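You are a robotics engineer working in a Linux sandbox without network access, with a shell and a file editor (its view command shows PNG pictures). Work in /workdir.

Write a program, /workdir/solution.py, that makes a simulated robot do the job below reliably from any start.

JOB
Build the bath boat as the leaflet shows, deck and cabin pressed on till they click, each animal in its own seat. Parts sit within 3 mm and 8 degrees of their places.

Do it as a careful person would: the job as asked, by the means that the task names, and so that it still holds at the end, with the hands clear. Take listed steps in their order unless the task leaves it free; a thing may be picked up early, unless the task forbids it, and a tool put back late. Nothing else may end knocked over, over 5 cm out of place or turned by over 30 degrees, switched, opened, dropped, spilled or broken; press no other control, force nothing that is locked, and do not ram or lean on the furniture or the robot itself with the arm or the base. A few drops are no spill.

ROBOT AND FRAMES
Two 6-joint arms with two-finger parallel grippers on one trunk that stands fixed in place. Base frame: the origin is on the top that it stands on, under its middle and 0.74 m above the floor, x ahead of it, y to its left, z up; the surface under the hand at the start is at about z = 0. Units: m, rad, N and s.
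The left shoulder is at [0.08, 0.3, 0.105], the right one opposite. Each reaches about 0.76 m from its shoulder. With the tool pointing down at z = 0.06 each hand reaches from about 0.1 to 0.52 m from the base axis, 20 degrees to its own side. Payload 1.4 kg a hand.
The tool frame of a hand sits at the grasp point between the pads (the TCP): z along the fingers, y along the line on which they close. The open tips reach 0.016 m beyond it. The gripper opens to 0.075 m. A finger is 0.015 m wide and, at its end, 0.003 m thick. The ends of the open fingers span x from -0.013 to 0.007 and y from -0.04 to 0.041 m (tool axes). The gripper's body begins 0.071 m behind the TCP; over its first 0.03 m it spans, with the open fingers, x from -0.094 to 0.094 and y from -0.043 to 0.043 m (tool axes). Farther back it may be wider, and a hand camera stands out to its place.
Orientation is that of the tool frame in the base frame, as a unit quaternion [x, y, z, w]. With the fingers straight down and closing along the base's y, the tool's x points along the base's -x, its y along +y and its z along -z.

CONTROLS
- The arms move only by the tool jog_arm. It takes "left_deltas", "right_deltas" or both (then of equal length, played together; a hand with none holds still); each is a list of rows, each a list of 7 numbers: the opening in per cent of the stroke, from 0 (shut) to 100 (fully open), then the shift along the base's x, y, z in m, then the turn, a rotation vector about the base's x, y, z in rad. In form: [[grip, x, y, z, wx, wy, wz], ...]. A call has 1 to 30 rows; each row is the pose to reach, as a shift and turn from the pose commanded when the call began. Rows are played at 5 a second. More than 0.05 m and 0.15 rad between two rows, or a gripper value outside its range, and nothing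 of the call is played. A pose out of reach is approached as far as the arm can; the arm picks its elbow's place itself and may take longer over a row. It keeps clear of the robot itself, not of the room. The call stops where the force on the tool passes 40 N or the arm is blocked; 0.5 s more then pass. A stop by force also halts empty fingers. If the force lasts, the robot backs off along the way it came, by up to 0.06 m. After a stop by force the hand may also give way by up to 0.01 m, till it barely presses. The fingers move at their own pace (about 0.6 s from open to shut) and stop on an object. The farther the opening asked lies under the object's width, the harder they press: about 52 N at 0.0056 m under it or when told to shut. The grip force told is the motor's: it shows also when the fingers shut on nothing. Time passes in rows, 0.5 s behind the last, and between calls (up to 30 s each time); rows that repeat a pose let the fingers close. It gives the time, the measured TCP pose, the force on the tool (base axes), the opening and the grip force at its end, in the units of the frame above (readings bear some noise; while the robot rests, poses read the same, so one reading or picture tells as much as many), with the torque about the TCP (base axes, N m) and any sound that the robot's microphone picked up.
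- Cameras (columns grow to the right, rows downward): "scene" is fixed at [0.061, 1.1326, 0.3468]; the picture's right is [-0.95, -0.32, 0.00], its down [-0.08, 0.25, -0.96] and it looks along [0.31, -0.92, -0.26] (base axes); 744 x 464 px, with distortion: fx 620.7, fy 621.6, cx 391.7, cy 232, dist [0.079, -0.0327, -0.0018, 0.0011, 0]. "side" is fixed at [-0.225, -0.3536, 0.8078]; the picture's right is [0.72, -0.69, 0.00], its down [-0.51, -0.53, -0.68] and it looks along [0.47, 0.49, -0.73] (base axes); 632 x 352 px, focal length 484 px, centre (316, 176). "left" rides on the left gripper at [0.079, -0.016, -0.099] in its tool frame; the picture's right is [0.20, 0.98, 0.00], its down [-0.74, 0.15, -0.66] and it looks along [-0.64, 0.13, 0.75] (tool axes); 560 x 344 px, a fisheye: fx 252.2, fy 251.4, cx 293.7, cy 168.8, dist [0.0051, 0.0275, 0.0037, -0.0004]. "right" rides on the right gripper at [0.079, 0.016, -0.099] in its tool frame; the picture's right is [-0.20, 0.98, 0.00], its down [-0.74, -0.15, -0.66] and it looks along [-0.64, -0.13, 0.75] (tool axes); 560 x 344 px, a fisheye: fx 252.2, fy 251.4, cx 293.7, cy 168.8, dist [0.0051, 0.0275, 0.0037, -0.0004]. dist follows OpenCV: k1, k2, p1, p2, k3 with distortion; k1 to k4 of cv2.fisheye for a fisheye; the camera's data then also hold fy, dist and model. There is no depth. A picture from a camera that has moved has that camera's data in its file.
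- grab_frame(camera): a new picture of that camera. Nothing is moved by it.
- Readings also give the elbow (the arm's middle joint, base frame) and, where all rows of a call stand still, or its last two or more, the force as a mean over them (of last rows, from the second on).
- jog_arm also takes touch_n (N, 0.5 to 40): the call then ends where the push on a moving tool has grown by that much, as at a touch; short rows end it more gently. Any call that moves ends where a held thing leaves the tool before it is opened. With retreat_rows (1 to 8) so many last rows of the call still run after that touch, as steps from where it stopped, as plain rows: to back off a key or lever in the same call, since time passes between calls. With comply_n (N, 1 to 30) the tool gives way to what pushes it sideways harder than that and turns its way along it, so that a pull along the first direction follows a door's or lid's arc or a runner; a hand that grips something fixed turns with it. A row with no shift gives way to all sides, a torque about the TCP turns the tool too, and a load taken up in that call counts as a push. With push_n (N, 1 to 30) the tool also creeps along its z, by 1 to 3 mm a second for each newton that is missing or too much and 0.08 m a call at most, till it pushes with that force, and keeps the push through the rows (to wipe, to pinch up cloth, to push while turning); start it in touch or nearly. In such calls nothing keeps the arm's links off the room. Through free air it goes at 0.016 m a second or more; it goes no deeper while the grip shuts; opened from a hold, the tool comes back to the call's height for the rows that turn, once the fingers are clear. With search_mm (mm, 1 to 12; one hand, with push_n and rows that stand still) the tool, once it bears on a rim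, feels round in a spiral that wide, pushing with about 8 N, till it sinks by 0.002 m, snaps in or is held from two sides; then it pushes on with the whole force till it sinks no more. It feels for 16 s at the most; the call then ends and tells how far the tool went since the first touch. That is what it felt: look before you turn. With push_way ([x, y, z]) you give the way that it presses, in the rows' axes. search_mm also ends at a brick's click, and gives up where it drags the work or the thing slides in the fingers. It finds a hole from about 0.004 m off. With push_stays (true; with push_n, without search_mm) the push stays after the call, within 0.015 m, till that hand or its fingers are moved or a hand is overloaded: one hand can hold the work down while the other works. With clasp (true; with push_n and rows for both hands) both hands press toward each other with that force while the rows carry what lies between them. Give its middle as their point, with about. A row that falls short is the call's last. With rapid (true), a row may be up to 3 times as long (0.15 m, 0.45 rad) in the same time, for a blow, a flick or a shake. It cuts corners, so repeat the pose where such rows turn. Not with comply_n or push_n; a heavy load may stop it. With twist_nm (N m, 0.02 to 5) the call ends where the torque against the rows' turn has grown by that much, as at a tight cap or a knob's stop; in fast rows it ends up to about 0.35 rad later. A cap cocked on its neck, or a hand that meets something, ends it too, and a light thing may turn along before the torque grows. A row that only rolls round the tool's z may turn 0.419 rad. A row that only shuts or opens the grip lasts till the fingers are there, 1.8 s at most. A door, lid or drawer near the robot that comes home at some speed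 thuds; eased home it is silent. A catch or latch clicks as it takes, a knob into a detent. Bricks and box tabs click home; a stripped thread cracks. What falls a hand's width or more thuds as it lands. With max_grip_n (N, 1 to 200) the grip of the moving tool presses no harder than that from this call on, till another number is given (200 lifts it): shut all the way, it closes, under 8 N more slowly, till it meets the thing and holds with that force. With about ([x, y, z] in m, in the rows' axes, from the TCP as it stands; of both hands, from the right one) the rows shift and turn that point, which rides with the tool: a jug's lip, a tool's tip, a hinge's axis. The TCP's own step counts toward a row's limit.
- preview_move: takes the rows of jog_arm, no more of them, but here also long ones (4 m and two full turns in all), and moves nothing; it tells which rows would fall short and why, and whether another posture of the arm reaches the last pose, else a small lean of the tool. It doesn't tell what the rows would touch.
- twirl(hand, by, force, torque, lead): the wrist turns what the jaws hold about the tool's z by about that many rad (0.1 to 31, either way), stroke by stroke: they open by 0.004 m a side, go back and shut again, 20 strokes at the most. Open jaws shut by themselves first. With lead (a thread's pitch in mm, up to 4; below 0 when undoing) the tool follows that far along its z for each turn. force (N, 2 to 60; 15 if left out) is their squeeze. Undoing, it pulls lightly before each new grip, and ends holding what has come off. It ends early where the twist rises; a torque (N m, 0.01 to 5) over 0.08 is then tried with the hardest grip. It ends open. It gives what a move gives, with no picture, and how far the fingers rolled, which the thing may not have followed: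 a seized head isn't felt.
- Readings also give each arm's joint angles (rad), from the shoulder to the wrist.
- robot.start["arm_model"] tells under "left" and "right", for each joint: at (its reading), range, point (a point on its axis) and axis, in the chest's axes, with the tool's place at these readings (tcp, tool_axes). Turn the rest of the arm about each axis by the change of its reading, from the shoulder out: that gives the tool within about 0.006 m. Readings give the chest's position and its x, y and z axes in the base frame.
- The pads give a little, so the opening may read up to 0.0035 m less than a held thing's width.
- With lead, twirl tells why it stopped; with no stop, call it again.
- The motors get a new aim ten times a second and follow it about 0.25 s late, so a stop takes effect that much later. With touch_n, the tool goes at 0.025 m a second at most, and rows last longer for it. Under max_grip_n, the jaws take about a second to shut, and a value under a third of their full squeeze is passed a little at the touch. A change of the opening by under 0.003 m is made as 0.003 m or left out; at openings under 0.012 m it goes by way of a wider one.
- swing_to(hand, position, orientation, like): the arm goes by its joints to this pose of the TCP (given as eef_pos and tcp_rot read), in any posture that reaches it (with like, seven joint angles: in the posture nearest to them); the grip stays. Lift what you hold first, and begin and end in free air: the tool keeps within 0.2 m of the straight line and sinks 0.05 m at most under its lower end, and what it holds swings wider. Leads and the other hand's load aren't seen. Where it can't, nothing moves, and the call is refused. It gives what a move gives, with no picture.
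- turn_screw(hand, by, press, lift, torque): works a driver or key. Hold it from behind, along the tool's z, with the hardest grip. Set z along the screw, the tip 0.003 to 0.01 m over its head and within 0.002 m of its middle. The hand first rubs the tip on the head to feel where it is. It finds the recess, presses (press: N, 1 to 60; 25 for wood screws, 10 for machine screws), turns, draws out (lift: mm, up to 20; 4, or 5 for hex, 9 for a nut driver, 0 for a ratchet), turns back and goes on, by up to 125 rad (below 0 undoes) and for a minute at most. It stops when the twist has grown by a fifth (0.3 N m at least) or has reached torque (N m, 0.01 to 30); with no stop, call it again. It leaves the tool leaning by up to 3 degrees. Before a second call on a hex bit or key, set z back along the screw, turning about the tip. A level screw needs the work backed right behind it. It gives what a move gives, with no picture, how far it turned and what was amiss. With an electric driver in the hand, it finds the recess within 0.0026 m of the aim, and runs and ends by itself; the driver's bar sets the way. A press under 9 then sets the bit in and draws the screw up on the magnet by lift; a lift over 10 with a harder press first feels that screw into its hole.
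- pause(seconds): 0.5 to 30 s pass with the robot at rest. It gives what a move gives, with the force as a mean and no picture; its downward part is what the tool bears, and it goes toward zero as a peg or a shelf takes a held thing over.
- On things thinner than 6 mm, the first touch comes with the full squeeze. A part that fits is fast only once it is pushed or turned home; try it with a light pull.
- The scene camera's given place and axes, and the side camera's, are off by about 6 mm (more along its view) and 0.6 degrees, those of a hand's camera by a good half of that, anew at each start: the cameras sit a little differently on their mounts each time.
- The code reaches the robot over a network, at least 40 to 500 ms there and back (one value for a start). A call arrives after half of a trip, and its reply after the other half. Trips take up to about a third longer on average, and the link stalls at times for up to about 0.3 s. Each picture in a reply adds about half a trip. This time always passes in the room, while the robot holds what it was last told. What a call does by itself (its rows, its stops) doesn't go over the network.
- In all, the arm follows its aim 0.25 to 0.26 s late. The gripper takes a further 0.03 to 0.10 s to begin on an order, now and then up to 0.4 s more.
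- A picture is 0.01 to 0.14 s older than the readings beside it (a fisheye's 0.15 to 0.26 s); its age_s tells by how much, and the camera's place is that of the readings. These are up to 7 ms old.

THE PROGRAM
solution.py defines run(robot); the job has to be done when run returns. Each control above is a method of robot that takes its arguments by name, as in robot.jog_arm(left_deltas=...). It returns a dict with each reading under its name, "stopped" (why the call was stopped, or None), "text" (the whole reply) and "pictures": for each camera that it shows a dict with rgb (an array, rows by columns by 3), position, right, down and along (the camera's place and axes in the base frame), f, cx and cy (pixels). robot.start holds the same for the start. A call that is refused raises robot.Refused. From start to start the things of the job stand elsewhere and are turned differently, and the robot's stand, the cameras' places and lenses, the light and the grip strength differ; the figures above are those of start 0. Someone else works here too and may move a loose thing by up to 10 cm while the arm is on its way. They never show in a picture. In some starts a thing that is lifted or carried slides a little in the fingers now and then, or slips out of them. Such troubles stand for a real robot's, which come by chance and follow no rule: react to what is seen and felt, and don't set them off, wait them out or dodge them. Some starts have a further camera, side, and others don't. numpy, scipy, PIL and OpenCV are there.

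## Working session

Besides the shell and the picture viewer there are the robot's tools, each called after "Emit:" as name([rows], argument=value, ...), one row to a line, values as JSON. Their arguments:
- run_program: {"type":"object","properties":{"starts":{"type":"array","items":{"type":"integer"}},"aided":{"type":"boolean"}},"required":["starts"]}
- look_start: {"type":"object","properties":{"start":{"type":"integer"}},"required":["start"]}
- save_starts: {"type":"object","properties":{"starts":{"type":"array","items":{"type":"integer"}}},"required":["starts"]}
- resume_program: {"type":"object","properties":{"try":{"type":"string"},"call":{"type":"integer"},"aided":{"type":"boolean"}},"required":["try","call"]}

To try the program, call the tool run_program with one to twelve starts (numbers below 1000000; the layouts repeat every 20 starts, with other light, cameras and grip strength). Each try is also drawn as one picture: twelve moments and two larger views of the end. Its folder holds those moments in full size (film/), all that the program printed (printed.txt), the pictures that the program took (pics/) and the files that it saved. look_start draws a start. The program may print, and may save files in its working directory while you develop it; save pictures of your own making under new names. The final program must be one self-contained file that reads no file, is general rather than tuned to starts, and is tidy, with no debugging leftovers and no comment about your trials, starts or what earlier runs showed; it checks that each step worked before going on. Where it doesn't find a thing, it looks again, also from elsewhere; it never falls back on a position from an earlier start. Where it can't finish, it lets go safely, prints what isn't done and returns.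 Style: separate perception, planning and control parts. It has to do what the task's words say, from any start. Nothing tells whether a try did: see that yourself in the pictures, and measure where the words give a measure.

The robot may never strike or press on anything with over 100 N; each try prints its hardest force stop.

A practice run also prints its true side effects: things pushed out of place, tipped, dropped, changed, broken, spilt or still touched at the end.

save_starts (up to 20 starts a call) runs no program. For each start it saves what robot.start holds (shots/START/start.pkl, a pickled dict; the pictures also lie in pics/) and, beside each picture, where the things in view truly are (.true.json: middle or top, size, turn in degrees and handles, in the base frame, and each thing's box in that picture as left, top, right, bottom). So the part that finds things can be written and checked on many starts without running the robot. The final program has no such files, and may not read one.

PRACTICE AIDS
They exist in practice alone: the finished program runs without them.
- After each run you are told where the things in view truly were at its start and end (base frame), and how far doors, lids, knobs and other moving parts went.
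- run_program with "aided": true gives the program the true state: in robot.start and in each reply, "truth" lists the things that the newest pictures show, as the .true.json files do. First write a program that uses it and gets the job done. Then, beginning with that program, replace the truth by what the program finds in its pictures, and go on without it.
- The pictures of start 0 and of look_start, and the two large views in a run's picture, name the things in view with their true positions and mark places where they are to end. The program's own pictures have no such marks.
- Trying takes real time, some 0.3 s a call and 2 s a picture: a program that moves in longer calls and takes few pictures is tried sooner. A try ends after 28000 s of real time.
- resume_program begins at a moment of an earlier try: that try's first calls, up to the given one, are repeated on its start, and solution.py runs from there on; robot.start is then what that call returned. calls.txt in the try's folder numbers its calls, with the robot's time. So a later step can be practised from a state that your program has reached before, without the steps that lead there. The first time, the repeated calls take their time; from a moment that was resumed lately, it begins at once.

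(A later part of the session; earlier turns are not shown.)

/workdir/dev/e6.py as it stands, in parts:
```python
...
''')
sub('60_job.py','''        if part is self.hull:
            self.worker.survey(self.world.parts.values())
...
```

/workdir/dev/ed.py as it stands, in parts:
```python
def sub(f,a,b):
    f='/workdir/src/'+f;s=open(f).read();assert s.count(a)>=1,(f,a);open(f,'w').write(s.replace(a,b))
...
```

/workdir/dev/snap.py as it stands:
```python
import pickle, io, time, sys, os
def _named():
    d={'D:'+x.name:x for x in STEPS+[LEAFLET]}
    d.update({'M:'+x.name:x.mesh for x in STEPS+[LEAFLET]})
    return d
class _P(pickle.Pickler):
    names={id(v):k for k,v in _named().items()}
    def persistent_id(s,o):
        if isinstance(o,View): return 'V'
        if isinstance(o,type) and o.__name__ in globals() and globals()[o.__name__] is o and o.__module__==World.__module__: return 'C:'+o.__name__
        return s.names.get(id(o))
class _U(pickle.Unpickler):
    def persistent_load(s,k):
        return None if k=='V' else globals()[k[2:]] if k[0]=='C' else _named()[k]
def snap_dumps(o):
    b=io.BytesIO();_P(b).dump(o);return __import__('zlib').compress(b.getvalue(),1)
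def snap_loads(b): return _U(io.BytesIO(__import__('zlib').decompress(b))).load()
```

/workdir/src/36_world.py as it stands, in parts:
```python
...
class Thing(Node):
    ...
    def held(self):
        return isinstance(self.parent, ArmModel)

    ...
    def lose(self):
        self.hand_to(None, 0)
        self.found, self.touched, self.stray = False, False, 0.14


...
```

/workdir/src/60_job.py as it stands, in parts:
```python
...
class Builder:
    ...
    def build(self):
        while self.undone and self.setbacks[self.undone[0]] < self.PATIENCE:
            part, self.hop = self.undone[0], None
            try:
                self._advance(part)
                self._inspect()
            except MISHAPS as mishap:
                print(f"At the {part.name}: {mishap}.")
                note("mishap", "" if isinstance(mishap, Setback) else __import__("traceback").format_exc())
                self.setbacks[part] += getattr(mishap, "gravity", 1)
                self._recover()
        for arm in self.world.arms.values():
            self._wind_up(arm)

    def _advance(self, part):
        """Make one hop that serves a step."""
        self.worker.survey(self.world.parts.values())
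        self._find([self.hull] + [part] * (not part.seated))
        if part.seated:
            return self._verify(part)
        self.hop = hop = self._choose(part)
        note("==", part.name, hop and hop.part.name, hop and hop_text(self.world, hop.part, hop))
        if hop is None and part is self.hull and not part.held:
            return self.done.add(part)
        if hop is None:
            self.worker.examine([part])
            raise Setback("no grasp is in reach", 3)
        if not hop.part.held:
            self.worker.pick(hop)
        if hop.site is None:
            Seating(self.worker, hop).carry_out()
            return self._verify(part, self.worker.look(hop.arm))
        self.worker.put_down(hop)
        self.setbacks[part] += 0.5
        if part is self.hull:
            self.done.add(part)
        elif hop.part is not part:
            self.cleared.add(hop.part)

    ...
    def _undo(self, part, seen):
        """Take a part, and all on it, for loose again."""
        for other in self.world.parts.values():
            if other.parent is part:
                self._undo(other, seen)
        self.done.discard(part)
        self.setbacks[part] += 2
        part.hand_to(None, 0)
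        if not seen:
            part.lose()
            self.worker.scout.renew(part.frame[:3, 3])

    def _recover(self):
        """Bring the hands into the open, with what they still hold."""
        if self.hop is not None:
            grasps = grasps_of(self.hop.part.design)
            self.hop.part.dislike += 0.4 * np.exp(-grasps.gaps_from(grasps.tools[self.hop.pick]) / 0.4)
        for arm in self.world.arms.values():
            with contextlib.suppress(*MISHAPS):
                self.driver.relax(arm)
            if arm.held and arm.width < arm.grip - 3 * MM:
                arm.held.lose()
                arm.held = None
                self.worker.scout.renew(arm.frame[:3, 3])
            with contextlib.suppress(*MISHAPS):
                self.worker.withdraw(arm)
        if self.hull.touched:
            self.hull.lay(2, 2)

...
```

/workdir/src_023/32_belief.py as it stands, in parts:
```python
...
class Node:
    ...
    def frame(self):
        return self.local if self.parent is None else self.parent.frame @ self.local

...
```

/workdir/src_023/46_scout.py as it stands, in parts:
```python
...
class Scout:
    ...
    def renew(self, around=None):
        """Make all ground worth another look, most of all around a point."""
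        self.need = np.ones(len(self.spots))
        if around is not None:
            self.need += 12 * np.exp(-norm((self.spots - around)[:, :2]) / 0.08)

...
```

```bash
cd /workdir; cat src/35_detect.py dev/build.py dev/debug.py dev/t66.py dev/t22.py
```

```text
# ======================================================================================
# Perception: finding things that are not yet known
# ======================================================================================

WORK_RADIUS = 0.76
WALL_GAP = 0.135  # from the middle of the leaflet to the wall that it stands before


def lying(millimetres, degrees):
    """The covariance of a thing that is known to stand on the table."""
    return spread((millimetres, millimetres, 0.15), (0.1, 0.1, degrees))


def standing(frame):
    """Whether a thing with this pose stands upright on the table."""
    return frame[2, 2] > 0.99 and frame[2, 3] < 3 * MM


def in_work_zone(points):
    aside = np.abs(points[..., 1]) - foot_of(1)[1, 3]
    return (np.hypot(points[..., 0] - foot_of(1)[0, 3], aside) < WORK_RADIUS) & (points[..., 0] > -0.25)


def ground_points(view, rays, height):
    """Where rays meet a level plane; far away if they don't."""
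    eye = view.pose[:3, 3]
    return eye + rays * (np.maximum(eye[2] - height, 0) / np.maximum(-rays[..., 2], 1e-3))[..., None]


def largest_patch(mask):
    labels, count = ndimage.label(mask, np.ones((3, 3)))
    return labels == 1 + np.argmax(np.bincount(labels.ravel())[1:]) if count else mask


def lined_up(backdrop, patch, mesh, frames):
    """The poses shifted sideways, each so that some point of the mesh shows in a patch of the view."""
    count = len(frames)
    rays = RANDOM.choice(backdrop.rays[patch], count)
    points = mesh.looks_from(mesh.middle - np.einsum("ki,kij->kj", rays, frames[:, :3, :3]))[0]
    anchors = carry(frames, points[np.arange(count), RANDOM.integers(INNER_POINTS, size=count), None])[:, 0]
    return pose(None, ground_points(backdrop.view, rays, anchors[:, 2]) - anchors) @ frames


def any_headings(count):
    return pose(rot_z(RANDOM.uniform(0, 2 * np.pi, count)))


def steps_for(mesh, tilt):
    """The size of the steps by which the pose of a mesh is sought, with a tilt in degrees."""
    reach = 2 + 0.2 * mesh.radius / MM
    return root(spread((reach, reach, 0), (tilt, tilt, 25)))


def on_leaflet(across, up):
    """Points in the plane of the leaflet's face, which spans -1 to 1 across and 0 to 1 up."""
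    across, up = (np.ravel(share) for share in np.meshgrid(across, up))
    return np.c_[152.5 * up - 96.5, 210 * across, 265 * up] * MM


def leaflet_votes(backdrop, frames):
    """How well a view bears out poses of the leaflet: print on it, none beside it, table before it."""
    in_camera = invert(backdrop.view.pose) @ frames

    def gains(paint, points):
        pixels, cell, shown = backdrop.locate(carry(in_camera, points))
        return backdrop.view.gains(paint, pixels) * (shown & ~backdrop.taken[cell])

    face = on_leaflet(np.linspace(-0.92, 0.92, 10), np.linspace(0.05, 0.93, 6))
    beside = np.r_[on_leaflet((-1.15, 1.15), np.linspace(0.1, 1, 7)), on_leaflet(np.linspace(-1, 1, 8), 1.13)]
    before = on_leaflet(np.linspace(-0.95, 0.95, 12), 0) - (0.018, 0, 0)
    facing = (invert(in_camera)[:, :3, 3] - face[0]) @ np.cross(face[-1] - face[0], face[1] - face[0]) > 0
    return (facing * gains(PRINT, face).mean(1) - gains(TABLE, face).clip(0).mean(1)
            - 0.8 * gains(PRINT, beside).clip(0).mean(1) + 0.5 * gains(TABLE, before).mean(1))


def find_leaflet(backdrops, believed, count=4000):
    """The pose of the leaflet that several views bear out best, if clearly better than the believed one."""
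    def votes(frames):
        return sum(leaflet_votes(backdrop, frames) for backdrop in backdrops)

    bearing, turn, distance = RANDOM.uniform((-2, -1.3, 0.3), (2, 1.3, 1), (count, 3)).T
    frames = pose(rot_z(bearing + turn), rot_z(bearing)[..., 0] * distance[:, None])
    frame, score = anneal(votes, frames, root(spread((50, 50, 0), (0, 0, 10))), crowd=250)
    return frame if score > 0.3 + (0.3 if believed is None else 1.05 * votes(believed[None])[0]) else None


class Search:
    """Goes through the patches of a view that nothing accounts for, to find upright things."""

    PATCHES = 24

    def __init__(self, backdrop, allowed, camera_doubt):
        self.backdrop, self.camera_doubt = backdrop, camera_doubt
        self.view = view = backdrop.view
        self.open = (allowed(ground_points(view, backdrop.rays, 0.02)) & view.shows(backdrop.pixels)
                     & (view.gains(TABLE, backdrop.pixels) < 0.5))

    def finds(self, meshes):
        """Yield a fit for each thing found, taking the largest patches first."""
        masks = {mesh: np.any([self.view.gains(paint, self.backdrop.pixels) > 0.3
                               for paint in mesh.main_paints], 0) for mesh in meshes}
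        for _ in range(self.PATCHES):
            free = self.open & ~self.backdrop.taken
            patch = max((largest_patch(mask & free) for mask in masks.values()), key=np.sum)
            if patch.sum() < 4:
                return
            fit = self._explain(patch, [mesh for mesh in meshes if np.sum(masks[mesh] & patch) > 0.3 * patch.sum()])
            if fit is not None:
                self.backdrop.add([(fit.mesh, fit.frame)])
                yield fit
            if np.mean(self.backdrop.taken[patch]) < 0.15:
                self.open &= ~patch

    def _explain(self, patch, rivals):
        """The fit of the mesh that best accounts for a patch, if any does."""
        proposals = [(*anneal(functools.partial(self.backdrop.scores, mesh, unseen=-0.2),
                              lined_up(self.backdrop, patch, mesh, any_headings(300)), steps_for(mesh, 0),
                              rounds=7, crowd=120), mesh) for mesh in rivals]
        best = max(score for _, score, _ in proposals)
        fits = [Fit(self.view, self.backdrop.bodies, mesh, frame, self.camera_doubt(frame[:3, 3]) + lying(3, 10), frame)
                for frame, score, mesh in proposals if score > max(0.7 * best, 12)]
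        return max(filter(self._is_new, fits), key=lambda fit: fit.merit, default=None)

    def _is_new(self, fit):
        """Whether a fit shows a thing, and not one that is known."""
        return (fit.support > 0.28 and fit.fill > 0.1 and fit.on_table > 0.3
                and all(norm((fit.frame - frame)[:3, 3]) > 0.012 for mesh, frame in fit.others if mesh is fit.mesh))


class Relief:
    """How high some things stand over the table."""

    CORNER, CELL, SHAPE = (-0.4, -1.2), 2 * MM, (750, 1200)

    def __init__(self, bodies):
        self.heights = np.zeros(self.SHAPE, np.float32)
        for mesh, frame in bodies:
            points = carry(frame, mesh.dots(0.8 * self.CELL))
            np.maximum.at(self.heights, self._cells(points), points[:, 2])

    def _cells(self, points):
        cells = np.clip((points[..., :2] - self.CORNER) / self.CELL, 0, np.subtract(self.SHAPE, 1)).astype(np.intp)
        return cells[..., 0], cells[..., 1]

    def settle(self, mesh, frames):
        """The poses raised or lowered until the mesh lies on what is under it."""
        points = carry(frames, mesh.dots(2 * MM + mesh.radius / 15))
        return pose(None, np.outer(np.max(self.heights[self._cells(points)] - points[..., 2], 1), UP)) @ frames


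class FallenSearch(Search):
    """Finds a thing that may lie anyhow, also on other things, with the help of the views before."""

    PATCHES = 5

    def __init__(self, backdrops, relief, seats, allowed, camera_doubt):
        super().__init__(backdrops[-1], allowed, camera_doubt)
        self.backdrops, self.relief, self.seats = backdrops, relief, seats

    def _explain(self, patch, rivals):
        mesh, = rivals
        proposals = self._propose(mesh, patch)
        best = max(score for _, score in proposals)
        refined = [self._refine(mesh, frame) for frame, score in proposals if score > max(0.5 * best, 12)]
        fit, merit = max(refined, key=lambda pair: pair[1], default=(None, 0))
        note("      rivals", [(round(m), round(f.frame[2, 2], 2)) for f, m in refined], [round(max(s, -999)) for _, s in proposals])
        return fit if merit > 0 and self._is_new(fit) else None

    def _propose(self, mesh, patch, count=900):
        """Poses that account for a patch, with their scores: upright, at rest, tilted or in the seat."""
        def score(frames):
            total = sum(backdrop.scores(mesh, frames, -0.2 * (backdrop is self.backdrop)) for backdrop in self.backdrops)
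            return np.where(mesh.mirrors & (frames[:, 2, 2] < 0.7), -np.inf, total)

        settle, proposals = functools.partial(self.relief.settle, mesh), []
        for rests, tilt in [(mesh.rests[:1], 0), (mesh.rests[:1], 8)] + [(mesh.rests, tilt) for tilt in (0, 0, 12, 50)]:
            frames = pose(rot_exp(RANDOM.normal(0, tilt * DEG, (count, 3))), np.outer(RANDOM.uniform(-0.05, 0.09, count).clip(0), UP))
            frames = lined_up(self.backdrop, patch, mesh, frames @ any_headings(count) @ RANDOM.choice(rests, count))
            proposals.append(anneal(score, settle(frames), steps_for(mesh, tilt / 2.5), 8, 120, settle))
        return proposals + [anneal(score, seat @ pose(rot_z(np.arange(24) * 15 * DEG)), root(spread(1, 4)), 4)
                            for seat in self.seats]

    def _refine(self, mesh, frame):
        """Fit a mesh to each view in turn, twice over. Returns the last fit and the merit of all."""
        doubt, fits = spread(2, 8), []
        for backdrop in self.backdrops * 2:
            fits.append(fit := Fit(backdrop.view, backdrop.bodies, mesh, frame, doubt + spread(0.7, 1), frame, (5, 3, 2)))
            if fit.support > 0.2:
                frame, doubt = fit.frame, np.linalg.inv(np.linalg.inv(fit.prior) + fit.information)
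        fits = fits[len(self.backdrops):]
        merit = sum(fit.outline * (fit.support - 0.15 + 0.2 * fit.fill) for fit in fits)
        denied = np.mean([fit.support < 0.22 for fit in fits if fit.plain] or [0]) > 0.4
        lift = abs(frame[2, 3] - self.relief.settle(mesh, frame[None])[0, 2, 3])
        return fits[-1], 0 if denied else merit * (1 + 0.05 * standing(frame)) / (1 + lift / 0.1)


def depth_within(sides, points):
    """How far points lie within a convex outline, seen from above."""
    return functools.reduce(np.minimum, (-(points[..., :2] @ side[:2]) - side[2] for side in sides))


class TableMap:
    """Where the table has been seen."""

    CELL = 0.01

    def __init__(self):
        x, y = np.meshgrid(np.arange(-0.5, 1.1, self.CELL), np.arange(-1.2, 1.2, self.CELL), indexing="ij")
        self.points = np.stack([x, y, np.zeros_like(x)], -1)
        self.votes = np.zeros(x.shape)
        self.known = np.array([(x, 0.33 * sign) for x in (0.03, 0.1) for sign in BOTH] + [(0, 0)])  # what it bears
        self.sides = ConvexHull(self.known).equations

    def take_in(self, backdrop):
        gap = self.points - backdrop.view.pose[:3, 3]
        self.votes += backdrop.table_votes(self.points) * np.minimum(-gap[..., 2] / norm(gap) ** 3, 5)
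        top = largest_patch(ndimage.binary_opening(self.votes > 0.1, np.ones((3, 3))))
        self.sides = ConvexHull(np.r_[self.points[top][:, :2], self.known]).equations

    def inside(self, points):
        """How far points lie within what looks like the table."""
        return depth_within(self.sides, points)

    def surely_inside(self, points, things):
        """How far points lie within the ground between all that stands or stood on the table."""
        ground = np.concatenate([self.known] + [thing.footprint for thing in things if thing.loose])
        return depth_within(ConvexHull(ground).equations, points)
import glob,sys
src='\n\n'.join(open(f).read().strip('\n')+'\n' for f in sorted(glob.glob('/workdir/src/*.py')))
if 'final' not in sys.argv:
    src="import os\nos.environ.setdefault('OPENBLAS_NUM_THREADS','1')\n"+src+'\n'+''.join(open('/workdir/dev/'+f).read() for f in ['tools.py','snap.py']+[a for a in sys.argv[1:]]+['debug.py'])
open('/workdir/solution.py','w').write(src);print(len(src.splitlines()),'lines')
np.set_printoptions(precision=4,suppress=True,linewidth=170)
import builtins
def print(*a,**k):
    with open('notes.txt','a') as f: builtins.print(*a,file=f)
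    if str(a[0]).startswith(('Not done','The boat','cpu')): builtins.print(*a)
class _Log:
    def __init__(s,robot):
        s._r=robot;s.start=robot.start;s.Refused=robot.Refused;s.n=0;s.truth=None;s.log=[];s.t=0
    def __getattr__(s,name):
        def call(**kw):
            r=getattr(s._r,name)(**kw);s.n+=1;s.truth=r.get('truth',s.truth);s.t=r.get('time_s',s.t)
            s.log.append((s.n,name,kw,{k:v for k,v in r.items() if k!='pictures'}));return r
        return call
_observe=World.observe
def _obs(w,name,pic):
    os.makedirs('snap',exist_ok=True)
    votes=w.table.points;w.table.points=None;lv=w.leaflet_views,w.recent;w.leaflet_views=w.recent=[]
    open('snap/%03d_%s.pkl'%(LOG.n,name),'wb').write(snap_dumps((w,name,{k:v for k,v in pic.items() if k!='rgb'},LOG.truth)));w.table.points=votes;w.leaflet_views,w.recent=lv
    miss=set(w.missing);t=time.process_time();k=_observe(w,name,pic)
    print('    #%d %s t%.0f %.1fs fits:%s%s%s%s'%(LOG.n,name[0],LOG.t,time.process_time()-t,','.join('%s%d'%(x.name.split()[-1][:3],f.support*10) for x,f in k.fits.items()),
        ' DENIED '+','.join(x.name for x in k.denied) if k.denied else '',' NEW '+','.join(x.name for x in miss-set(w.missing)) if miss-set(w.missing) else '',
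        ' LOST '+','.join(x.name for x in set(w.missing)-miss) if set(w.missing)-miss else ''),flush=True)
    return k
World.observe=_obs
_run=run
def run(robot):
    global LOG
    LOG=_Log(robot)
    try: _run(LOG)
    finally:
        pickle.dump(LOG.log,open('log.pkl','wb'));print('cpu',time.process_time(),'calls',LOG.n)
# replay the search for a lost part over successive pictures: t66.py RUN PART a b
from load import *
import load;load.note=lambda *a:0
r,name=sys.argv[1:3];a,b=map(int,sys.argv[3:5]);rec=[];gs=[];ims=[]
on=Look._note
def nt(s,fit,re):
    g=on(s,fit,re);print('     find',[p.name for p in s.world.parts.values() if p.mesh is fit.mesh][:1],(carry(fit.frame,fit.mesh.middle)/MM).round(),'up',fit.frame[:3,2].round(2),'hd %.0f sup %.2f fill %.2f shown %.2f w %.2f ev %.2f'%(heading(fit.frame)/DEG,fit.support,fit.fill,fit.shown,fit.weight,g.evidence));s.last=fit;return g
Look._note=nt
for n in snaps(r):
    if a<=n<=b:
        w,cam,pic,truth=snap(r,n);p=w.parts[name]
        if p.found: p.lose()
        w.recent=rec;w.guesses=gs;t=time.time();k=w.observe(cam,pic);rec=w.recent;gs=w.guesses
        print(n,cam[0],'%.1fs'%(time.time()-t),'FOUND'*p.found,[np.round(np.array(x['centre'])*1000) for x in truth if name.split()[-1] in x['name']])
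        if hasattr(k,'last') and len(ims)<6:
            im=overlay(k.view,[(k.last.mesh,k.last.frame)]+w.bodies([p]),[0],3);ims.append(crop_at(im,k.view.pixels(carry(k.last.frame,k.last.mesh.middle))*3,360))
        if p.found: gs=[];rec=[]
if ims: cv2.imwrite('v/a.png',tile(ims,3))
from load import *
import load;load.note=lambda *a:0
def sim(w,start=0):
    b=Builder.__new__(Builder);b.world=w;b.hull=w.parts['hull'];b.done=set(list(w.parts.values())[:start]);b.cleared=set();out=[]
    for p in list(w.parts.values())[start:]:
        o=[]
        for k in range(6 if p.found else 0):
            t=time.time();h=b._choose(p);t=time.time()-t
            o.append(('-' if p is b.hull else 'NONE') if h is None else '%s%s%.0f/%.1f'%('' if h.part is p else '['+h.part.name+']',h.arm.side[0],grasps_of(h.part.design).widths[h.pick]/MM,h.cost)+('(%.0fs)'%t)*(t>8))
            if h is None or h.site is None: break
            h.part.put(None,h.site,lying(1,1))
            if h.part is not p: b.cleared.add(h.part)
            if p is b.hull: break
        if p is not b.hull: p.put(w.parts[p.design.base],shift(*np.array(p.design.seat)*MM),lying(1,1));p.found=True
        b.done.add(p);out.append(p.name.split()[-1][:3]+':'+'>'.join(o))
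    return ' '.join(out)
if __name__=='__main__':
  for i in map(int,sys.argv[1:]): print(i,sim(true_world(i)),flush=True)
```

```bash
cd /workdir/dev; python3 build.py; (timeout 500 python3 t22.py 14 17 18 19 > t22a.out 2>&1 &) ; cat load.py; for r in 66 74 97; do grep -n "LOST\|NEW" ../runs/023_start$r/notes.txt | cut -c1-200; echo; done
```

```text
3368 lines
import os
os.environ.setdefault('OPENBLAS_NUM_THREADS','1')
import pickle,json,glob,time,sys
def _load(*files):
    for f in files: exec(compile(open(f if f[0]=='/' else '/workdir/'+f).read(),f,'exec'),globals())
_load(*sorted(glob.glob('/workdir/src/*.py')))
np.set_printoptions(precision=4,suppress=True,linewidth=170)
_load('dev/tools.py','dev/snap.py')
3:    #0 r t0 4.0s fits:lea5,gir4,fox5,lif6,fun6,fun4,mas6,bal5 NEW giraffe,fore funnel,lifebuoy,fox,aft funnel,ballast,mast
5:    #0 l t0 2.2s fits:mas6,lea5,hul3,whe4 NEW wheel,hull
6:    #2 l t18 1.1s fits:hul4,lio4 NEW lion
7:    #4 r t23 3.1s fits:hul4,lio6,lif5,whe4,hoo6,cab4 NEW hood,cabin
10:    #11 l t46 2.3s fits:whe4,dec4,roo5 NEW deck,roof
20:    #23 l t89 0.6s fits:dec4,lio6,mas5 DENIED hull LOST hull
32:    #33 l t107 0.9s fits:dec4,cab3,hoo3,bal5,mas7,lea7,hul3 NEW hull
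128:    #141 l t318 1.1s fits:mas6,lea4 DENIED deck LOST deck
131:    #145 l t326 1.4s fits:hul3,whe3,bal3,lio6,roo4,lea7,dec5 NEW deck

3:    #0 r t0 2.7s fits:cab6,fun6 NEW aft funnel,cabin
4:    #0 l t0 2.2s fits:cab5,fun5,lea6,dec4,fox4,lio6,gir5,bal6 NEW lion,giraffe,fox,ballast,deck
6:    #2 l t19 2.5s fits:fox6,gir4,cab8,fun7,lea7,hul4,hoo5,lif6,fun5 NEW hood,lifebuoy,fore funnel,hull
7:    #4 l t27 1.3s fits:dec4,roo6,whe4 NEW wheel,roof
8:    #6 r t32 2.5s fits:mas7 NEW mast
46:    #51 l t128 1.0s fits:hul4,dec4,roo5,lio6,whe4,lea7,bal6 NEW ballast
88:    #126 l t302 1.0s fits:roo5,whe4,bal3 NEW ballast
95:    #136 l t330 1.1s fits:whe4,roo4 DENIED ballast LOST ballast

3:    #0 r t0 2.8s fits:cab5,dec4,whe4,fox4,fun5,fun5 NEW cabin,fore funnel,wheel,fox,aft funnel,deck
4:    #0 l t0 2.3s fits:whe3,lea3,roo4,lif7,mas4 NEW lifebuoy,mast,roof
5:    #2 r t19 2.2s fits:dec5,roo5,whe4,mas6,hul3,hoo7,gir5,lio6 NEW lion,giraffe,hood,hull
21:    #34 r t103 1.3s fits:cab3,gir5,fox5,whe5,fun4,fun3,lea6,bal6 NEW ballast
```

```bash
cd /workdir/dev; timeout 250 python3 t66.py 023_start66 hull 24 45 2>&1 | cut -c1-190; timeout 250 python3 t66.py 023_start66 deck 142 160 2>&1 | cut -c1-190; cat t22a.out
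```

```text
     find ['hull'] [362.  40.  20.] up [-0.    0.01  1.  ] hd -127 sup 0.42 fill 0.93 shown 0.95 w 1.00 ev 1.00
27 l 5.6s  [array([344.,  39.,  20.])]
     find ['hull'] [364.  41.  21.] up [-0.  0.  1.] hd -125 sup 0.43 fill 0.96 shown 0.88 w 0.90 ev 1.90
29 l 2.0s  [array([344.,  39.,  20.])]
     find ['hull'] [362.  40.  20.] up [-0.01  0.01  1.  ] hd -126 sup 0.40 fill 0.94 shown 0.69 w 0.70 ev 2.60
31 l 1.8s FOUND [array([344.,  39.,  20.])]
     find ['hull'] [361.  40.  20.] up [-0.01  0.    1.  ] hd -126 sup 0.36 fill 0.90 shown 0.99 w 0.78 ev 0.78
33 l 0.9s  [array([344.,  39.,  20.])]
     find ['hull'] [361.  40.  21.] up [ 0.01 -0.01  1.  ] hd -126 sup 0.37 fill 0.83 shown 0.70 w 0.59 ev 1.36
37 l 2.5s  [array([344.,  39.,  20.])]
     find ['hull'] [362.  42.  20.] up [ 0.01 -0.    1.  ] hd -126 sup 0.37 fill 0.86 shown 0.67 w 0.56 ev 1.92
39 l 3.3s  [array([344.,  39.,  20.])]
     find ['hull'] [360.  39.  20.] up [ 0.   -0.01  1.  ] hd -126 sup 0.33 fill 0.69 shown 0.61 w 0.35 ev 2.27
41 l 3.9s  [array([344.,  39.,  20.])]
44 l 6.9s  [array([346.,  37.,  28.])]
     find ['deck'] [631. 141.  12.] up [-0.01 -0.    1.  ] hd -135 sup 0.52 fill 0.97 shown 0.96 w 1.36 ev 1.36
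145 l 4.8s  [array([613., 138.,  13.])]
148 l 1.1s  [array([613., 138.,  13.])]
     find ['deck'] [631. 140.  12.] up [0.01 0.   1.  ] hd -135 sup 0.48 fill 0.94 shown 1.00 w 1.56 ev 1.92
150 l 1.9s  [array([613., 138.,  13.])]
     find ['deck'] [631. 140.  13.] up [0. 0. 1.] hd -135 sup 0.45 fill 0.93 shown 0.96 w 1.34 ev 3.26
152 l 2.9s FOUND [array([613., 138.,  13.])]
155 l 1.4s  [array([614., 139.,  21.])]
157 l 2.0s  [array([505., 319.,  37.])]
14 hul:l24/0.3(11s) bal:l17/0.3 whe:l42/0.2 dec:l52/0.4 hoo:l52/0.2 cab:r48/2.3>l48/0.0 roo:l54/0.8 fun:l18/0.1 fun:r18/4.2>l18/0.1 mas:r18/3.1>l7/1.1 lif:l32/0.2 lio:l24/0.2 gir:l24/2.0 fox:l24/2.0
```

```bash
cd /workdir/dev; cat > e7.py <<'EOF'
from ed import *
sub('60_job.py','''                self.setbacks[part] += getattr(mishap, "gravity", 1)
                self._recover()
''','''                self._recover()
                self._count_setback(part, getattr(mishap, "gravity", 1))
''')
sub('60_job.py','''    def _advance(self, part):
''','''    def _count_setback(self, part, gravity):
        """With half the patience spent, a part may not lie as believed: it is sought afresh."""
        if part.loose and self.setbacks[part] < self.PATIENCE / 2 <= self.setbacks[part] + gravity:
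            self._seek_anew(part)
        self.setbacks[part] += gravity

    def _seek_anew(self, part):
        part.lose()
        self.worker.scout.renew(part.frame[:3, 3])

    def _advance(self, part):
''')
sub('60_job.py','''        if not seen:
            part.lose()
            self.worker.scout.renew(part.frame[:3, 3])
''','''        if not seen:
            self._seek_anew(part)
''')
sub('60_job.py','''                arm.held.lose()
                arm.held = None
                self.worker.scout.renew(arm.frame[:3, 3])
''','''                self._seek_anew(arm.held)
                arm.held = None
''')
EOF
cat ed.py; PYTHONPATH=. python3 e7.py; python3 build.py; sleep 100; cat t22a.out; cat chk.py
```

```text
def sub(f,a,b):
    f='/workdir/src/'+f;s=open(f).read();assert s.count(a)>=1,(f,a);open(f,'w').write(s.replace(a,b))
def between(f,a,b,new):
    f='/workdir/src/'+f;s=open(f).read();i=s.index(a);j=s.index(b,i) if b else len(s);open(f,'w').write(s[:i]+new+s[j:])
3376 lines
14 hul:l24/0.3(11s) bal:l17/0.3 whe:l42/0.2 dec:l52/0.4 hoo:l52/0.2 cab:r48/2.3>l48/0.0 roo:l54/0.8 fun:l18/0.1 fun:r18/4.2>l18/0.1 mas:r18/3.1>l7/1.1 lif:l32/0.2 lio:l24/0.2 gir:l24/2.0 fox:l24/2.0
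17 hul:l24/0.3 bal:r17/1.2 whe:l42/0.6 dec:l31/4.7>l39/0.1 hoo:l52/0.3 cab:r48/0.1 roo:l54/1.2(9s) fun:r18/0.1 fun:r18/0.1 mas:l7/0.5 lif:l32/0.3 lio:l24/1.9 gir:r24/0.4 fox:r24/1.7
18 hul:l24/0.1 bal:l17/0.3 whe:l42/0.1 dec:l39/0.1 hoo:r52/2.5>l52/0.3 cab:r48/2.3>l48/0.1 roo:l54/0.8 fun:l18/0.1 fun:l18/0.1 mas:l7/1.9 lif:l32/0.2 lio:l24/1.7 gir:r24/2.3>l24/0.2 fox:l24/1.9
# chk.py BATCH : true final errors of each part against the hull, from the aided log, and the setbacks
from load import *
import collections,re
for d in sorted(glob.glob('/workdir/runs/%s*'%sys.argv[1])):
    if not os.path.exists(d+'/notes.txt'): continue
    lines=[l.strip() for l in open(d+'/notes.txt') if l.startswith(('At the','The ','Not done','cpu'))]
    print(os.path.basename(d),'|',' '.join('%s%s'%(l,'x%d'%c if c>1 else '') for l,c in collections.Counter(lines).items()))
```

Emit:
run_program(starts=[114,117,118,119,100,104,108,109], aided=true)

```text
start 114: the program ran to its end; ended at 1174 s after 528 calls; force stops 0; side effects: none; picture: runs/024_start114/film.png
truly, at the start (base frame, m): boat hull middle [0.324, 0.267, 0.02], turned -81.0 degrees; ballast weight middle [0.447, 0.206, 0.008], turned 38.0 degrees; paddle wheel middle [0.276, 0.71, 0.022], turned -63.0 degrees; wheel hood middle [0.314, -0.056, 0.008], turned -119.0 degrees; cabin roof middle [0.168, 0.532, 0.012], turned 4.0 degrees; boat funnel middle [0.215, 0.174, 0.017], turned 62.0 degrees; boat funnel middle [0.604, 0.014, 0.017], turned -3.0 degrees; flag mast middle [0.207, -0.122, 0.034], turned 22.0 degrees; toy lifebuoy middle [0.284, 0.078, 0.005], turned -27.0 degrees; toy lion middle [0.434, 0.314, 0.026], turned -104.0 degrees; toy giraffe middle [0.46, 0.033, 0.035],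 turned -162.0 degrees; toy fox middle [0.406, 0.074, 0.027], turned -26.0 degrees; boat deck middle [0.372, 0.535, 0.013], turned -24.0 degrees; boat cabin middle [0.496, -0.1, 0.017], turned -77.0 degrees; boat leaflet middle [0.654, 0.26, 0.133], turned -94.0 degrees
truly, at the end (base frame, m): boat hull middle [0.317, 0.334, 0.02], turned -104.0 degrees; ballast weight middle [0.314, 0.323, 0.012], turned 76.0 degrees; paddle wheel middle [0.342, 0.438, 0.03], turned -104.0 degrees; wheel hood middle [0.342, 0.438, 0.053], turned -104.0 degrees; cabin roof middle [0.326, 0.372, 0.085], turned 76.0 degrees; boat funnel middle [0.321, 0.35, 0.102], turned 91.0 degrees; boat funnel middle [0.332, 0.393, 0.102], turned 42.0 degrees; flag mast middle [0.328, 0.379, 0.119], turned -103.0 degrees; toy lifebuoy middle [0.291, 0.231, 0.05], turned 1.0 degrees; toy lion middle [0.302, 0.272, 0.071], turned -104.0 degrees; toy giraffe middle [0.332, 0.305, 0.08], turned -105.0 degrees; toy fox middle [0.29, 0.315, 0.072], turned -105.0 degrees; boat deck middle [0.317, 0.334, 0.048], turned -104.0 degrees; boat cabin middle [0.326, 0.371, 0.062], turned 76.0 degrees
The boat is built.
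cpu 167.829076689 calls 528

start 117: the program ran to its end; ended at 2202 s after 482 calls; force stops 0; side effects: none; picture: runs/024_start117/film.png
truly, at the start (base frame, m): boat hull middle [0.429, 0.123, 0.02], turned -135.0 degrees; ballast weight middle [0.105, -0.195, 0.008], turned -145.0 degrees; paddle wheel middle [0.456, -0.011, 0.022], turned 92.0 degrees; wheel hood middle [0.271, 0.131, 0.008], turned 168.0 degrees; cabin roof middle [0.567, 0.309, 0.012], turned 52.0 degrees; boat funnel middle [0.211, -0.145, 0.017], turned 64.0 degrees; boat funnel middle [0.263, -0.166, 0.017], turned 89.0 degrees; flag mast middle [0.417, 0.231, 0.034], turned -63.0 degrees; toy lifebuoy middle [0.378, 0.31, 0.005], turned -131.0 degrees; toy lion middle [0.066, -0.074, 0.026], turned 134.0 degrees; toy giraffe middle [0.161, -0.084, 0.035], turned 44.0 degrees; toy fox middle [0.408, -0.095, 0.027], turned -78.0 degrees; boat deck middle [0.658, 0.17, 0.013], turned -133.0 degrees; boat cabin middle [0.343, -0.138, 0.017], turned 62.0 degrees; boat leaflet middle [0.612, -0.106, 0.133], turned -135.0 degrees
truly, at the end (base frame, m): boat hull middle [0.216, 0.026, 0.02], turned -30.0 degrees; ballast weight middle [0.063, -0.266, 0.008], turned -141.0 degrees; paddle wheel middle [0.456, -0.011, 0.022], turned 92.0 degrees; wheel hood middle [0.271, 0.131, 0.008], turned 168.0 degrees; cabin roof middle [0.567, 0.309, 0.012], turned 52.0 degrees; boat funnel middle [0.211, -0.145, 0.017], turned 64.0 degrees; boat funnel middle [0.263, -0.166, 0.017], turned 89.0 degrees; flag mast middle [0.417, 0.231, 0.034], turned -63.0 degrees; toy lifebuoy middle [0.378, 0.31, 0.005], turned -131.0 degrees; toy lion middle [0.066, -0.074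, 0.026], turned 134.0 degrees; toy giraffe middle [0.161, -0.084, 0.035], turned 44.0 degrees; toy fox middle [0.408, -0.095, 0.027], turned -78.0 degrees; boat deck middle [0.658, 0.17, 0.013], turned -133.0 degrees; boat cabin middle [0.343, -0.138, 0.017], turned 62.0 degrees; boat leaflet middle [0.612, -0.106, 0.133], turned -135.0 degrees
Not done: ballast, wheel, deck, hood, cabin, roof, aft funnel, fore funnel, mast, lifebuoy, lion, giraffe, fox
cpu 1067.647297515 calls 482

start 118: the program ran to its end; ended at 1038 s after 490 calls; force stops 0; side effects: none; picture: runs/024_start118/film.png
truly, at the start (base frame, m): boat hull middle [0.318, 0.15, 0.02], turned -91.0 degrees; ballast weight middle [0.301, -0.037, 0.008], turned 45.0 degrees; paddle wheel middle [0.146, 0.153, 0.022], turned -24.0 degrees; wheel hood middle [0.256, -0.267, 0.008], turned -89.0 degrees; cabin roof middle [0.323, 0.626, 0.012], turned 154.0 degrees; boat funnel middle [0.43, 0.096, 0.017], turned 149.0 degrees; boat funnel middle [0.189, 0.046, 0.017], turned -128.0 degrees; flag mast middle [0.423, -0.018, 0.034], turned -107.0 degrees; toy lifebuoy middle [0.146, 0.581, 0.005], turned 36.0 degrees; toy lion middle [0.474, 0.201, 0.026], turned -146.0 degrees; toy giraffe middle [0.153, -0.134, 0.035], turned 144.0 degrees; toy fox middle [0.106, -0.035, 0.027], turned -49.0 degrees; boat deck middle [0.349, 0.44, 0.013], turned -24.0 degrees; boat cabin middle [0.42, -0.19, 0.017], turned -48.0 degrees; boat leaflet middle [0.61, 0.125, 0.133], turned -91.0 degrees
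truly, at the end (base frame, m): boat hull middle [0.301, 0.155, 0.02], turned -73.0 degrees; ballast weight middle [0.305, 0.145, 0.012], turned 107.0 degrees; paddle wheel middle [0.27, 0.257, 0.03], turned -73.0 degrees; wheel hood middle [0.269, 0.257, 0.053], turned 107.0 degrees; cabin roof middle [0.29, 0.192, 0.085], turned 106.0 degrees; boat funnel middle [0.296, 0.171, 0.102], turned 152.0 degrees; boat funnel middle [0.283, 0.213, 0.102], turned -73.0 degrees; flag mast middle [0.287, 0.199, 0.119], turned -73.0 degrees; toy lifebuoy middle [0.332, 0.053, 0.05], turned -44.0 degrees; toy lion middle [0.32, 0.094, 0.071], turned -73.0 degrees; toy giraffe middle [0.329, 0.138, 0.08], turned -75.0 degrees; toy fox middle [0.288, 0.125, 0.072], turned -73.0 degrees; boat deck middle [0.301, 0.155, 0.048], turned -73.0 degrees; boat cabin middle [0.29, 0.192, 0.062], turned -73.0 degrees
The boat is built.
cpu 184.573543356 calls 490

start 119: the program ran to its end; ended at 1136 s after 582 calls; force stops 0; side effects: none; picture: runs/024_start119/film.png
truly, at the start (base frame, m): boat hull middle [0.371, 0.185, 0.02], turned -90.0 degrees; ballast weight middle [0.429, -0.202, 0.008], turned 45.0 degrees; paddle wheel middle [0.211, 0.255, 0.022], turned 73.0 degrees; wheel hood middle [0.212, -0.205, 0.008], turned 144.0 degrees; cabin roof middle [0.309, 0.428, 0.012], turned -30.0 degrees; boat funnel middle [0.228, 0.192, 0.017], turned 52.0 degrees; boat funnel middle [0.522, -0.107, 0.017], turned -35.0 degrees; flag mast middle [0.481, -0.05, 0.034], turned -58.0 degrees; toy lifebuoy middle [0.242, 0.517, 0.005], turned 71.0 degrees; toy lion middle [0.579, -0.139, 0.026], turned -97.0 degrees; toy giraffe middle [0.51, 0.006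, 0.035], turned -17.0 degrees; toy fox middle [0.355, 0.011, 0.027], turned -49.0 degrees; boat deck middle [0.486, 0.381, 0.013], turned -90.0 degrees; boat cabin middle [0.222, 0.076, 0.017], turned 105.0 degrees; boat leaflet middle [0.651, 0.188, 0.133], turned -89.0 degrees
truly, at the end (base frame, m): boat hull middle [0.271, -0.07, 0.02], turned 0.0 degrees; ballast weight middle [0.282, -0.069, 0.012], turned 1.0 degrees; paddle wheel middle [0.163, -0.07, 0.03], turned 1.0 degrees; wheel hood middle [0.163, -0.07, 0.053], turned -179.0 degrees; cabin roof middle [0.232, -0.07, 0.085], turned -179.0 degrees; boat funnel middle [0.254, -0.069, 0.102], turned 29.0 degrees; boat funnel middle [0.21, -0.07, 0.102], turned -5.0 degrees; flag mast middle [0.224, -0.07, 0.119], turned 1.0 degrees; toy lifebuoy middle [0.378, -0.068, 0.05], turned -29.0 degrees; toy lion middle [0.334, -0.069, 0.071], turned 2.0 degrees; toy giraffe middle [0.294, -0.048, 0.08], turned 3.0 degrees; toy fox middle [0.295, -0.091, 0.072], turned 1.0 degrees; boat deck middle [0.271, -0.07, 0.048], turned 1.0 degrees; boat cabin middle [0.233, -0.07, 0.062], turned 1.0 degrees
The boat is built.
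cpu 194.802712058 calls 582

start 100: the program ran to its end; ended at 774 s after 397 calls; force stops 0; side effects: none; picture: runs/024_start100/film.png
truly, at the start (base frame, m): boat hull middle [0.333, 0.373, 0.02], turned 91.0 degrees; ballast weight middle [0.497, 0.14, 0.008], turned 137.0 degrees; paddle wheel middle [0.303, 0.645, 0.022], turned -134.0 degrees; wheel hood middle [0.299, -0.211, 0.008], turned 70.0 degrees; cabin roof middle [0.13, 0.501, 0.012], turned -113.0 degrees; boat funnel middle [0.415, 0.322, 0.017], turned -146.0 degrees; boat funnel middle [0.244, 0.216, 0.017], turned 137.0 degrees; flag mast middle [0.14, 0.248, 0.034], turned 21.0 degrees; toy lifebuoy middle [0.445, 0.228, 0.005], turned 14.0 degrees; toy lion middle [0.367, 0.022, 0.026], turned 24.0 degrees; toy giraffe middle [0.371, 0.17, 0.035], turned -10.0 degrees; toy fox middle [0.434, -0.014, 0.027], turned 153.0 degrees; boat deck middle [0.476, 0.501, 0.013], turned -92.0 degrees; boat cabin middle [0.462, -0.08, 0.017], turned 89.0 degrees; boat leaflet middle [0.66, 0.348, 0.133], turned -90.0 degrees
truly, at the end (base frame, m): boat hull middle [0.228, 0.002, 0.02], turned -90.0 degrees; ballast weight middle [0.227, -0.008, 0.012], turned 90.0 degrees; paddle wheel middle [0.227, 0.109, 0.03], turned 90.0 degrees; wheel hood middle [0.228, 0.109, 0.053], turned 90.0 degrees; cabin roof middle [0.228, 0.041, 0.085], turned 90.0 degrees; boat funnel middle [0.228, 0.019, 0.102], turned 157.0 degrees; boat funnel middle [0.228, 0.063, 0.102], turned 88.0 degrees; flag mast middle [0.228, 0.049, 0.119], turned -89.0 degrees; toy lifebuoy middle [0.245, 0.301, 0.005], turned 61.0 degrees; toy lion middle [0.367, 0.022, 0.026], turned 24.0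 degrees; toy giraffe middle [0.371, 0.17, 0.035], turned -10.0 degrees; toy fox middle [0.434, -0.014, 0.027], turned 153.0 degrees; boat deck middle [0.228, 0.002, 0.048], turned -90.0 degrees; boat cabin middle [0.227, 0.04, 0.062], turned 90.0 degrees
Not done: lifebuoy, lion, giraffe, fox
cpu 158.522952039 calls 397

start 104: the program ran to its end; ended at 1059 s after 519 calls; force stops 0; side effects: none; picture: runs/024_start104/film.png
truly, at the start (base frame, m): boat hull middle [0.377, 0.138, 0.02], turned -131.0 degrees; ballast weight middle [0.254, 0.252, 0.008], turned -139.0 degrees; paddle wheel middle [0.537, 0.391, 0.022], turned -84.0 degrees; wheel hood middle [0.204, 0.028, 0.008], turned 59.0 degrees; cabin roof middle [0.344, 0.403, 0.012], turned 134.0 degrees; boat funnel middle [0.263, 0.189, 0.017], turned 62.0 degrees; boat funnel middle [0.105, -0.124, 0.017], turned 48.0 degrees; flag mast middle [0.447, 0.308, 0.034], turned -141.0 degrees; toy lifebuoy middle [0.37, 0.322, 0.005], turned 106.0 degrees; toy lion middle [0.311, -0.195, 0.026], turned -113.0 degrees; toy giraffe middle [0.087, 0.108, 0.035], turned 62.0 degrees; toy fox middle [0.257, -0.132, 0.027], turned -19.0 degrees; boat deck middle [0.613, 0.209, 0.013], turned -135.0 degrees; boat cabin middle [0.29, -0.062, 0.017], turned -153.0 degrees; boat leaflet middle [0.612, -0.02, 0.133], turned -135.0 degrees
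truly, at the end (base frame, m): boat hull middle [0.363, 0.154, 0.02], turned 90.0 degrees; ballast weight middle [0.363, 0.165, 0.012], turned 90.0 degrees; paddle wheel middle [0.363, 0.046, 0.03], turned -90.0 degrees; wheel hood middle [0.363, 0.047, 0.053], turned 90.0 degrees; cabin roof middle [0.362, 0.116, 0.085], turned 90.0 degrees; boat funnel middle [0.362, 0.094, 0.102], turned 52.0 degrees; boat funnel middle [0.362, 0.138, 0.102], turned -101.0 degrees; flag mast middle [0.363, 0.107, 0.119], turned 91.0 degrees; toy lifebuoy middle [0.362, 0.261, 0.05], turned 75.0 degrees; toy lion middle [0.363, 0.217, 0.071], turned 91.0 degrees; toy giraffe middle [0.341, 0.177, 0.08], turned 91.0 degrees; toy fox middle [0.384, 0.178, 0.072], turned 87.0 degrees; boat deck middle [0.363, 0.154, 0.048], turned 90.0 degrees; boat cabin middle [0.363, 0.116, 0.062], turned 90.0 degrees
The boat is built.
cpu 171.144568327 calls 519

start 108: the program ran to its end; ended at 1263 s after 617 calls; force stops 0; side effects: none; picture: runs/024_start108/film.png
truly, at the start (base frame, m): boat hull middle [0.373, 0.135, 0.02], turned -135.0 degrees; ballast weight middle [0.277, -0.081, 0.008], turned -34.0 degrees; paddle wheel middle [0.303, 0.392, 0.022], turned -130.0 degrees; wheel hood middle [0.207, 0.147, 0.008], turned 43.0 degrees; cabin roof middle [0.739, 0.322, 0.012], turned -93.0 degrees; boat funnel middle [0.201, 0.281, 0.017], turned 58.0 degrees; boat funnel middle [0.235, -0.175, 0.017], turned -70.0 degrees; flag mast middle [0.291, 0.208, 0.034], turned 174.0 degrees; toy lifebuoy middle [0.237, -0.004, 0.005], turned 135.0 degrees; toy lion middle [0.058, -0.076, 0.026], turned 105.0 degrees; toy giraffe middle [0.186, 0.058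, 0.035], turned -28.0 degrees; toy fox middle [0.172, -0.019, 0.027], turned -146.0 degrees; boat deck middle [0.456, 0.453, 0.013], turned 134.0 degrees; boat cabin middle [0.059, 0.09, 0.017], turned 119.0 degrees; boat leaflet middle [0.595, -0.021, 0.133], turned -142.0 degrees
truly, at the end (base frame, m): boat hull middle [0.383, 0.132, 0.02], turned -137.0 degrees; ballast weight middle [0.376, 0.125, 0.012], turned 43.0 degrees; paddle wheel middle [0.463, 0.205, 0.03], turned -137.0 degrees; wheel hood middle [0.461, 0.205, 0.053], turned 43.0 degrees; cabin roof middle [0.412, 0.159, 0.085], turned -137.0 degrees; boat funnel middle [0.396, 0.143, 0.102], turned -17.0 degrees; boat funnel middle [0.428, 0.173, 0.102], turned -13.0 degrees; flag mast middle [0.418, 0.164, 0.119], turned -137.0 degrees; toy lifebuoy middle [0.305, 0.06, 0.05], turned 148.0 degrees; toy lion middle [0.337, 0.089, 0.071], turned -137.0 degrees; toy giraffe middle [0.381, 0.1, 0.08], turned -137.0 degrees; toy fox middle [0.351, 0.131, 0.072], turned -138.0 degrees; boat deck middle [0.383, 0.132, 0.048], turned -137.0 degrees; boat cabin middle [0.411, 0.158, 0.062], turned -137.0 degrees
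The boat is built.
cpu 230.418970878 calls 617

start 109: the program ran to its end; ended at 393 s after 166 calls; force stops 0; side effects: none; picture: runs/024_start109/film.png
truly, at the start (base frame, m): boat hull middle [0.49, -0.066, 0.02], turned -180.0 degrees; ballast weight middle [0.143, -0.241, 0.008], turned -133.0 degrees; paddle wheel middle [0.695, -0.039, 0.022], turned 100.0 degrees; wheel hood middle [0.26, -0.183, 0.008], turned -90.0 degrees; cabin roof middle [0.729, 0.129, 0.012], turned -20.0 degrees; boat funnel middle [0.424, -0.194, 0.017], turned 170.0 degrees; boat funnel middle [0.346, -0.207, 0.017], turned 43.0 degrees; flag mast middle [0.43, 0.085, 0.034], turned 118.0 degrees; toy lifebuoy middle [0.525, 0.023, 0.005], turned 24.0 degrees; toy lion middle [0.375, 0.132, 0.026], turned 147.0 degrees; toy giraffe middle [0.006, -0.136, 0.035], turned 111.0 degrees; toy fox middle [0.217, 0.1, 0.027], turned 58.0 degrees; boat deck middle [0.682, -0.19, 0.013], turned 179.0 degrees; boat cabin middle [0.263, -0.018, 0.017], turned -158.0 degrees; boat leaflet middle [0.453, -0.363, 0.133], turned -179.0 degrees
truly, at the end (base frame, m): boat hull middle [0.441, -0.053, 0.02], turned 149.0 degrees; ballast weight middle [0.431, -0.048, 0.012], turned 150.0 degrees; paddle wheel middle [0.695, -0.039, 0.022], turned 100.0 degrees; wheel hood middle [0.26, -0.183, 0.008], turned -90.0 degrees; cabin roof middle [0.729, 0.129, 0.012], turned -20.0 degrees; boat funnel middle [0.424, -0.194, 0.017], turned 170.0 degrees; boat funnel middle [0.346, -0.207, 0.017], turned 43.0 degrees; flag mast middle [0.43, 0.085, 0.034], turned 118.0 degrees; toy lifebuoy middle [0.525, 0.023, 0.005], turned 24.0 degrees; toy lion middle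 [0.375, 0.132, 0.026], turned 147.0 degrees; toy giraffe middle [0.006, -0.136, 0.035], turned 111.0 degrees; toy fox middle [0.217, 0.1, 0.027], turned 58.0 degrees; boat deck middle [0.143, 0.002, 0.013], turned -75.0 degrees; boat cabin middle [0.263, -0.018, 0.017], turned -158.0 degrees; boat leaflet middle [0.453, -0.363, 0.133], turned -179.0 degrees
Not done: wheel, deck, hood, cabin, roof, aft funnel, fore funnel, mast, lifebuoy, lion, giraffe, fox
cpu 120.943546919 calls 166
```

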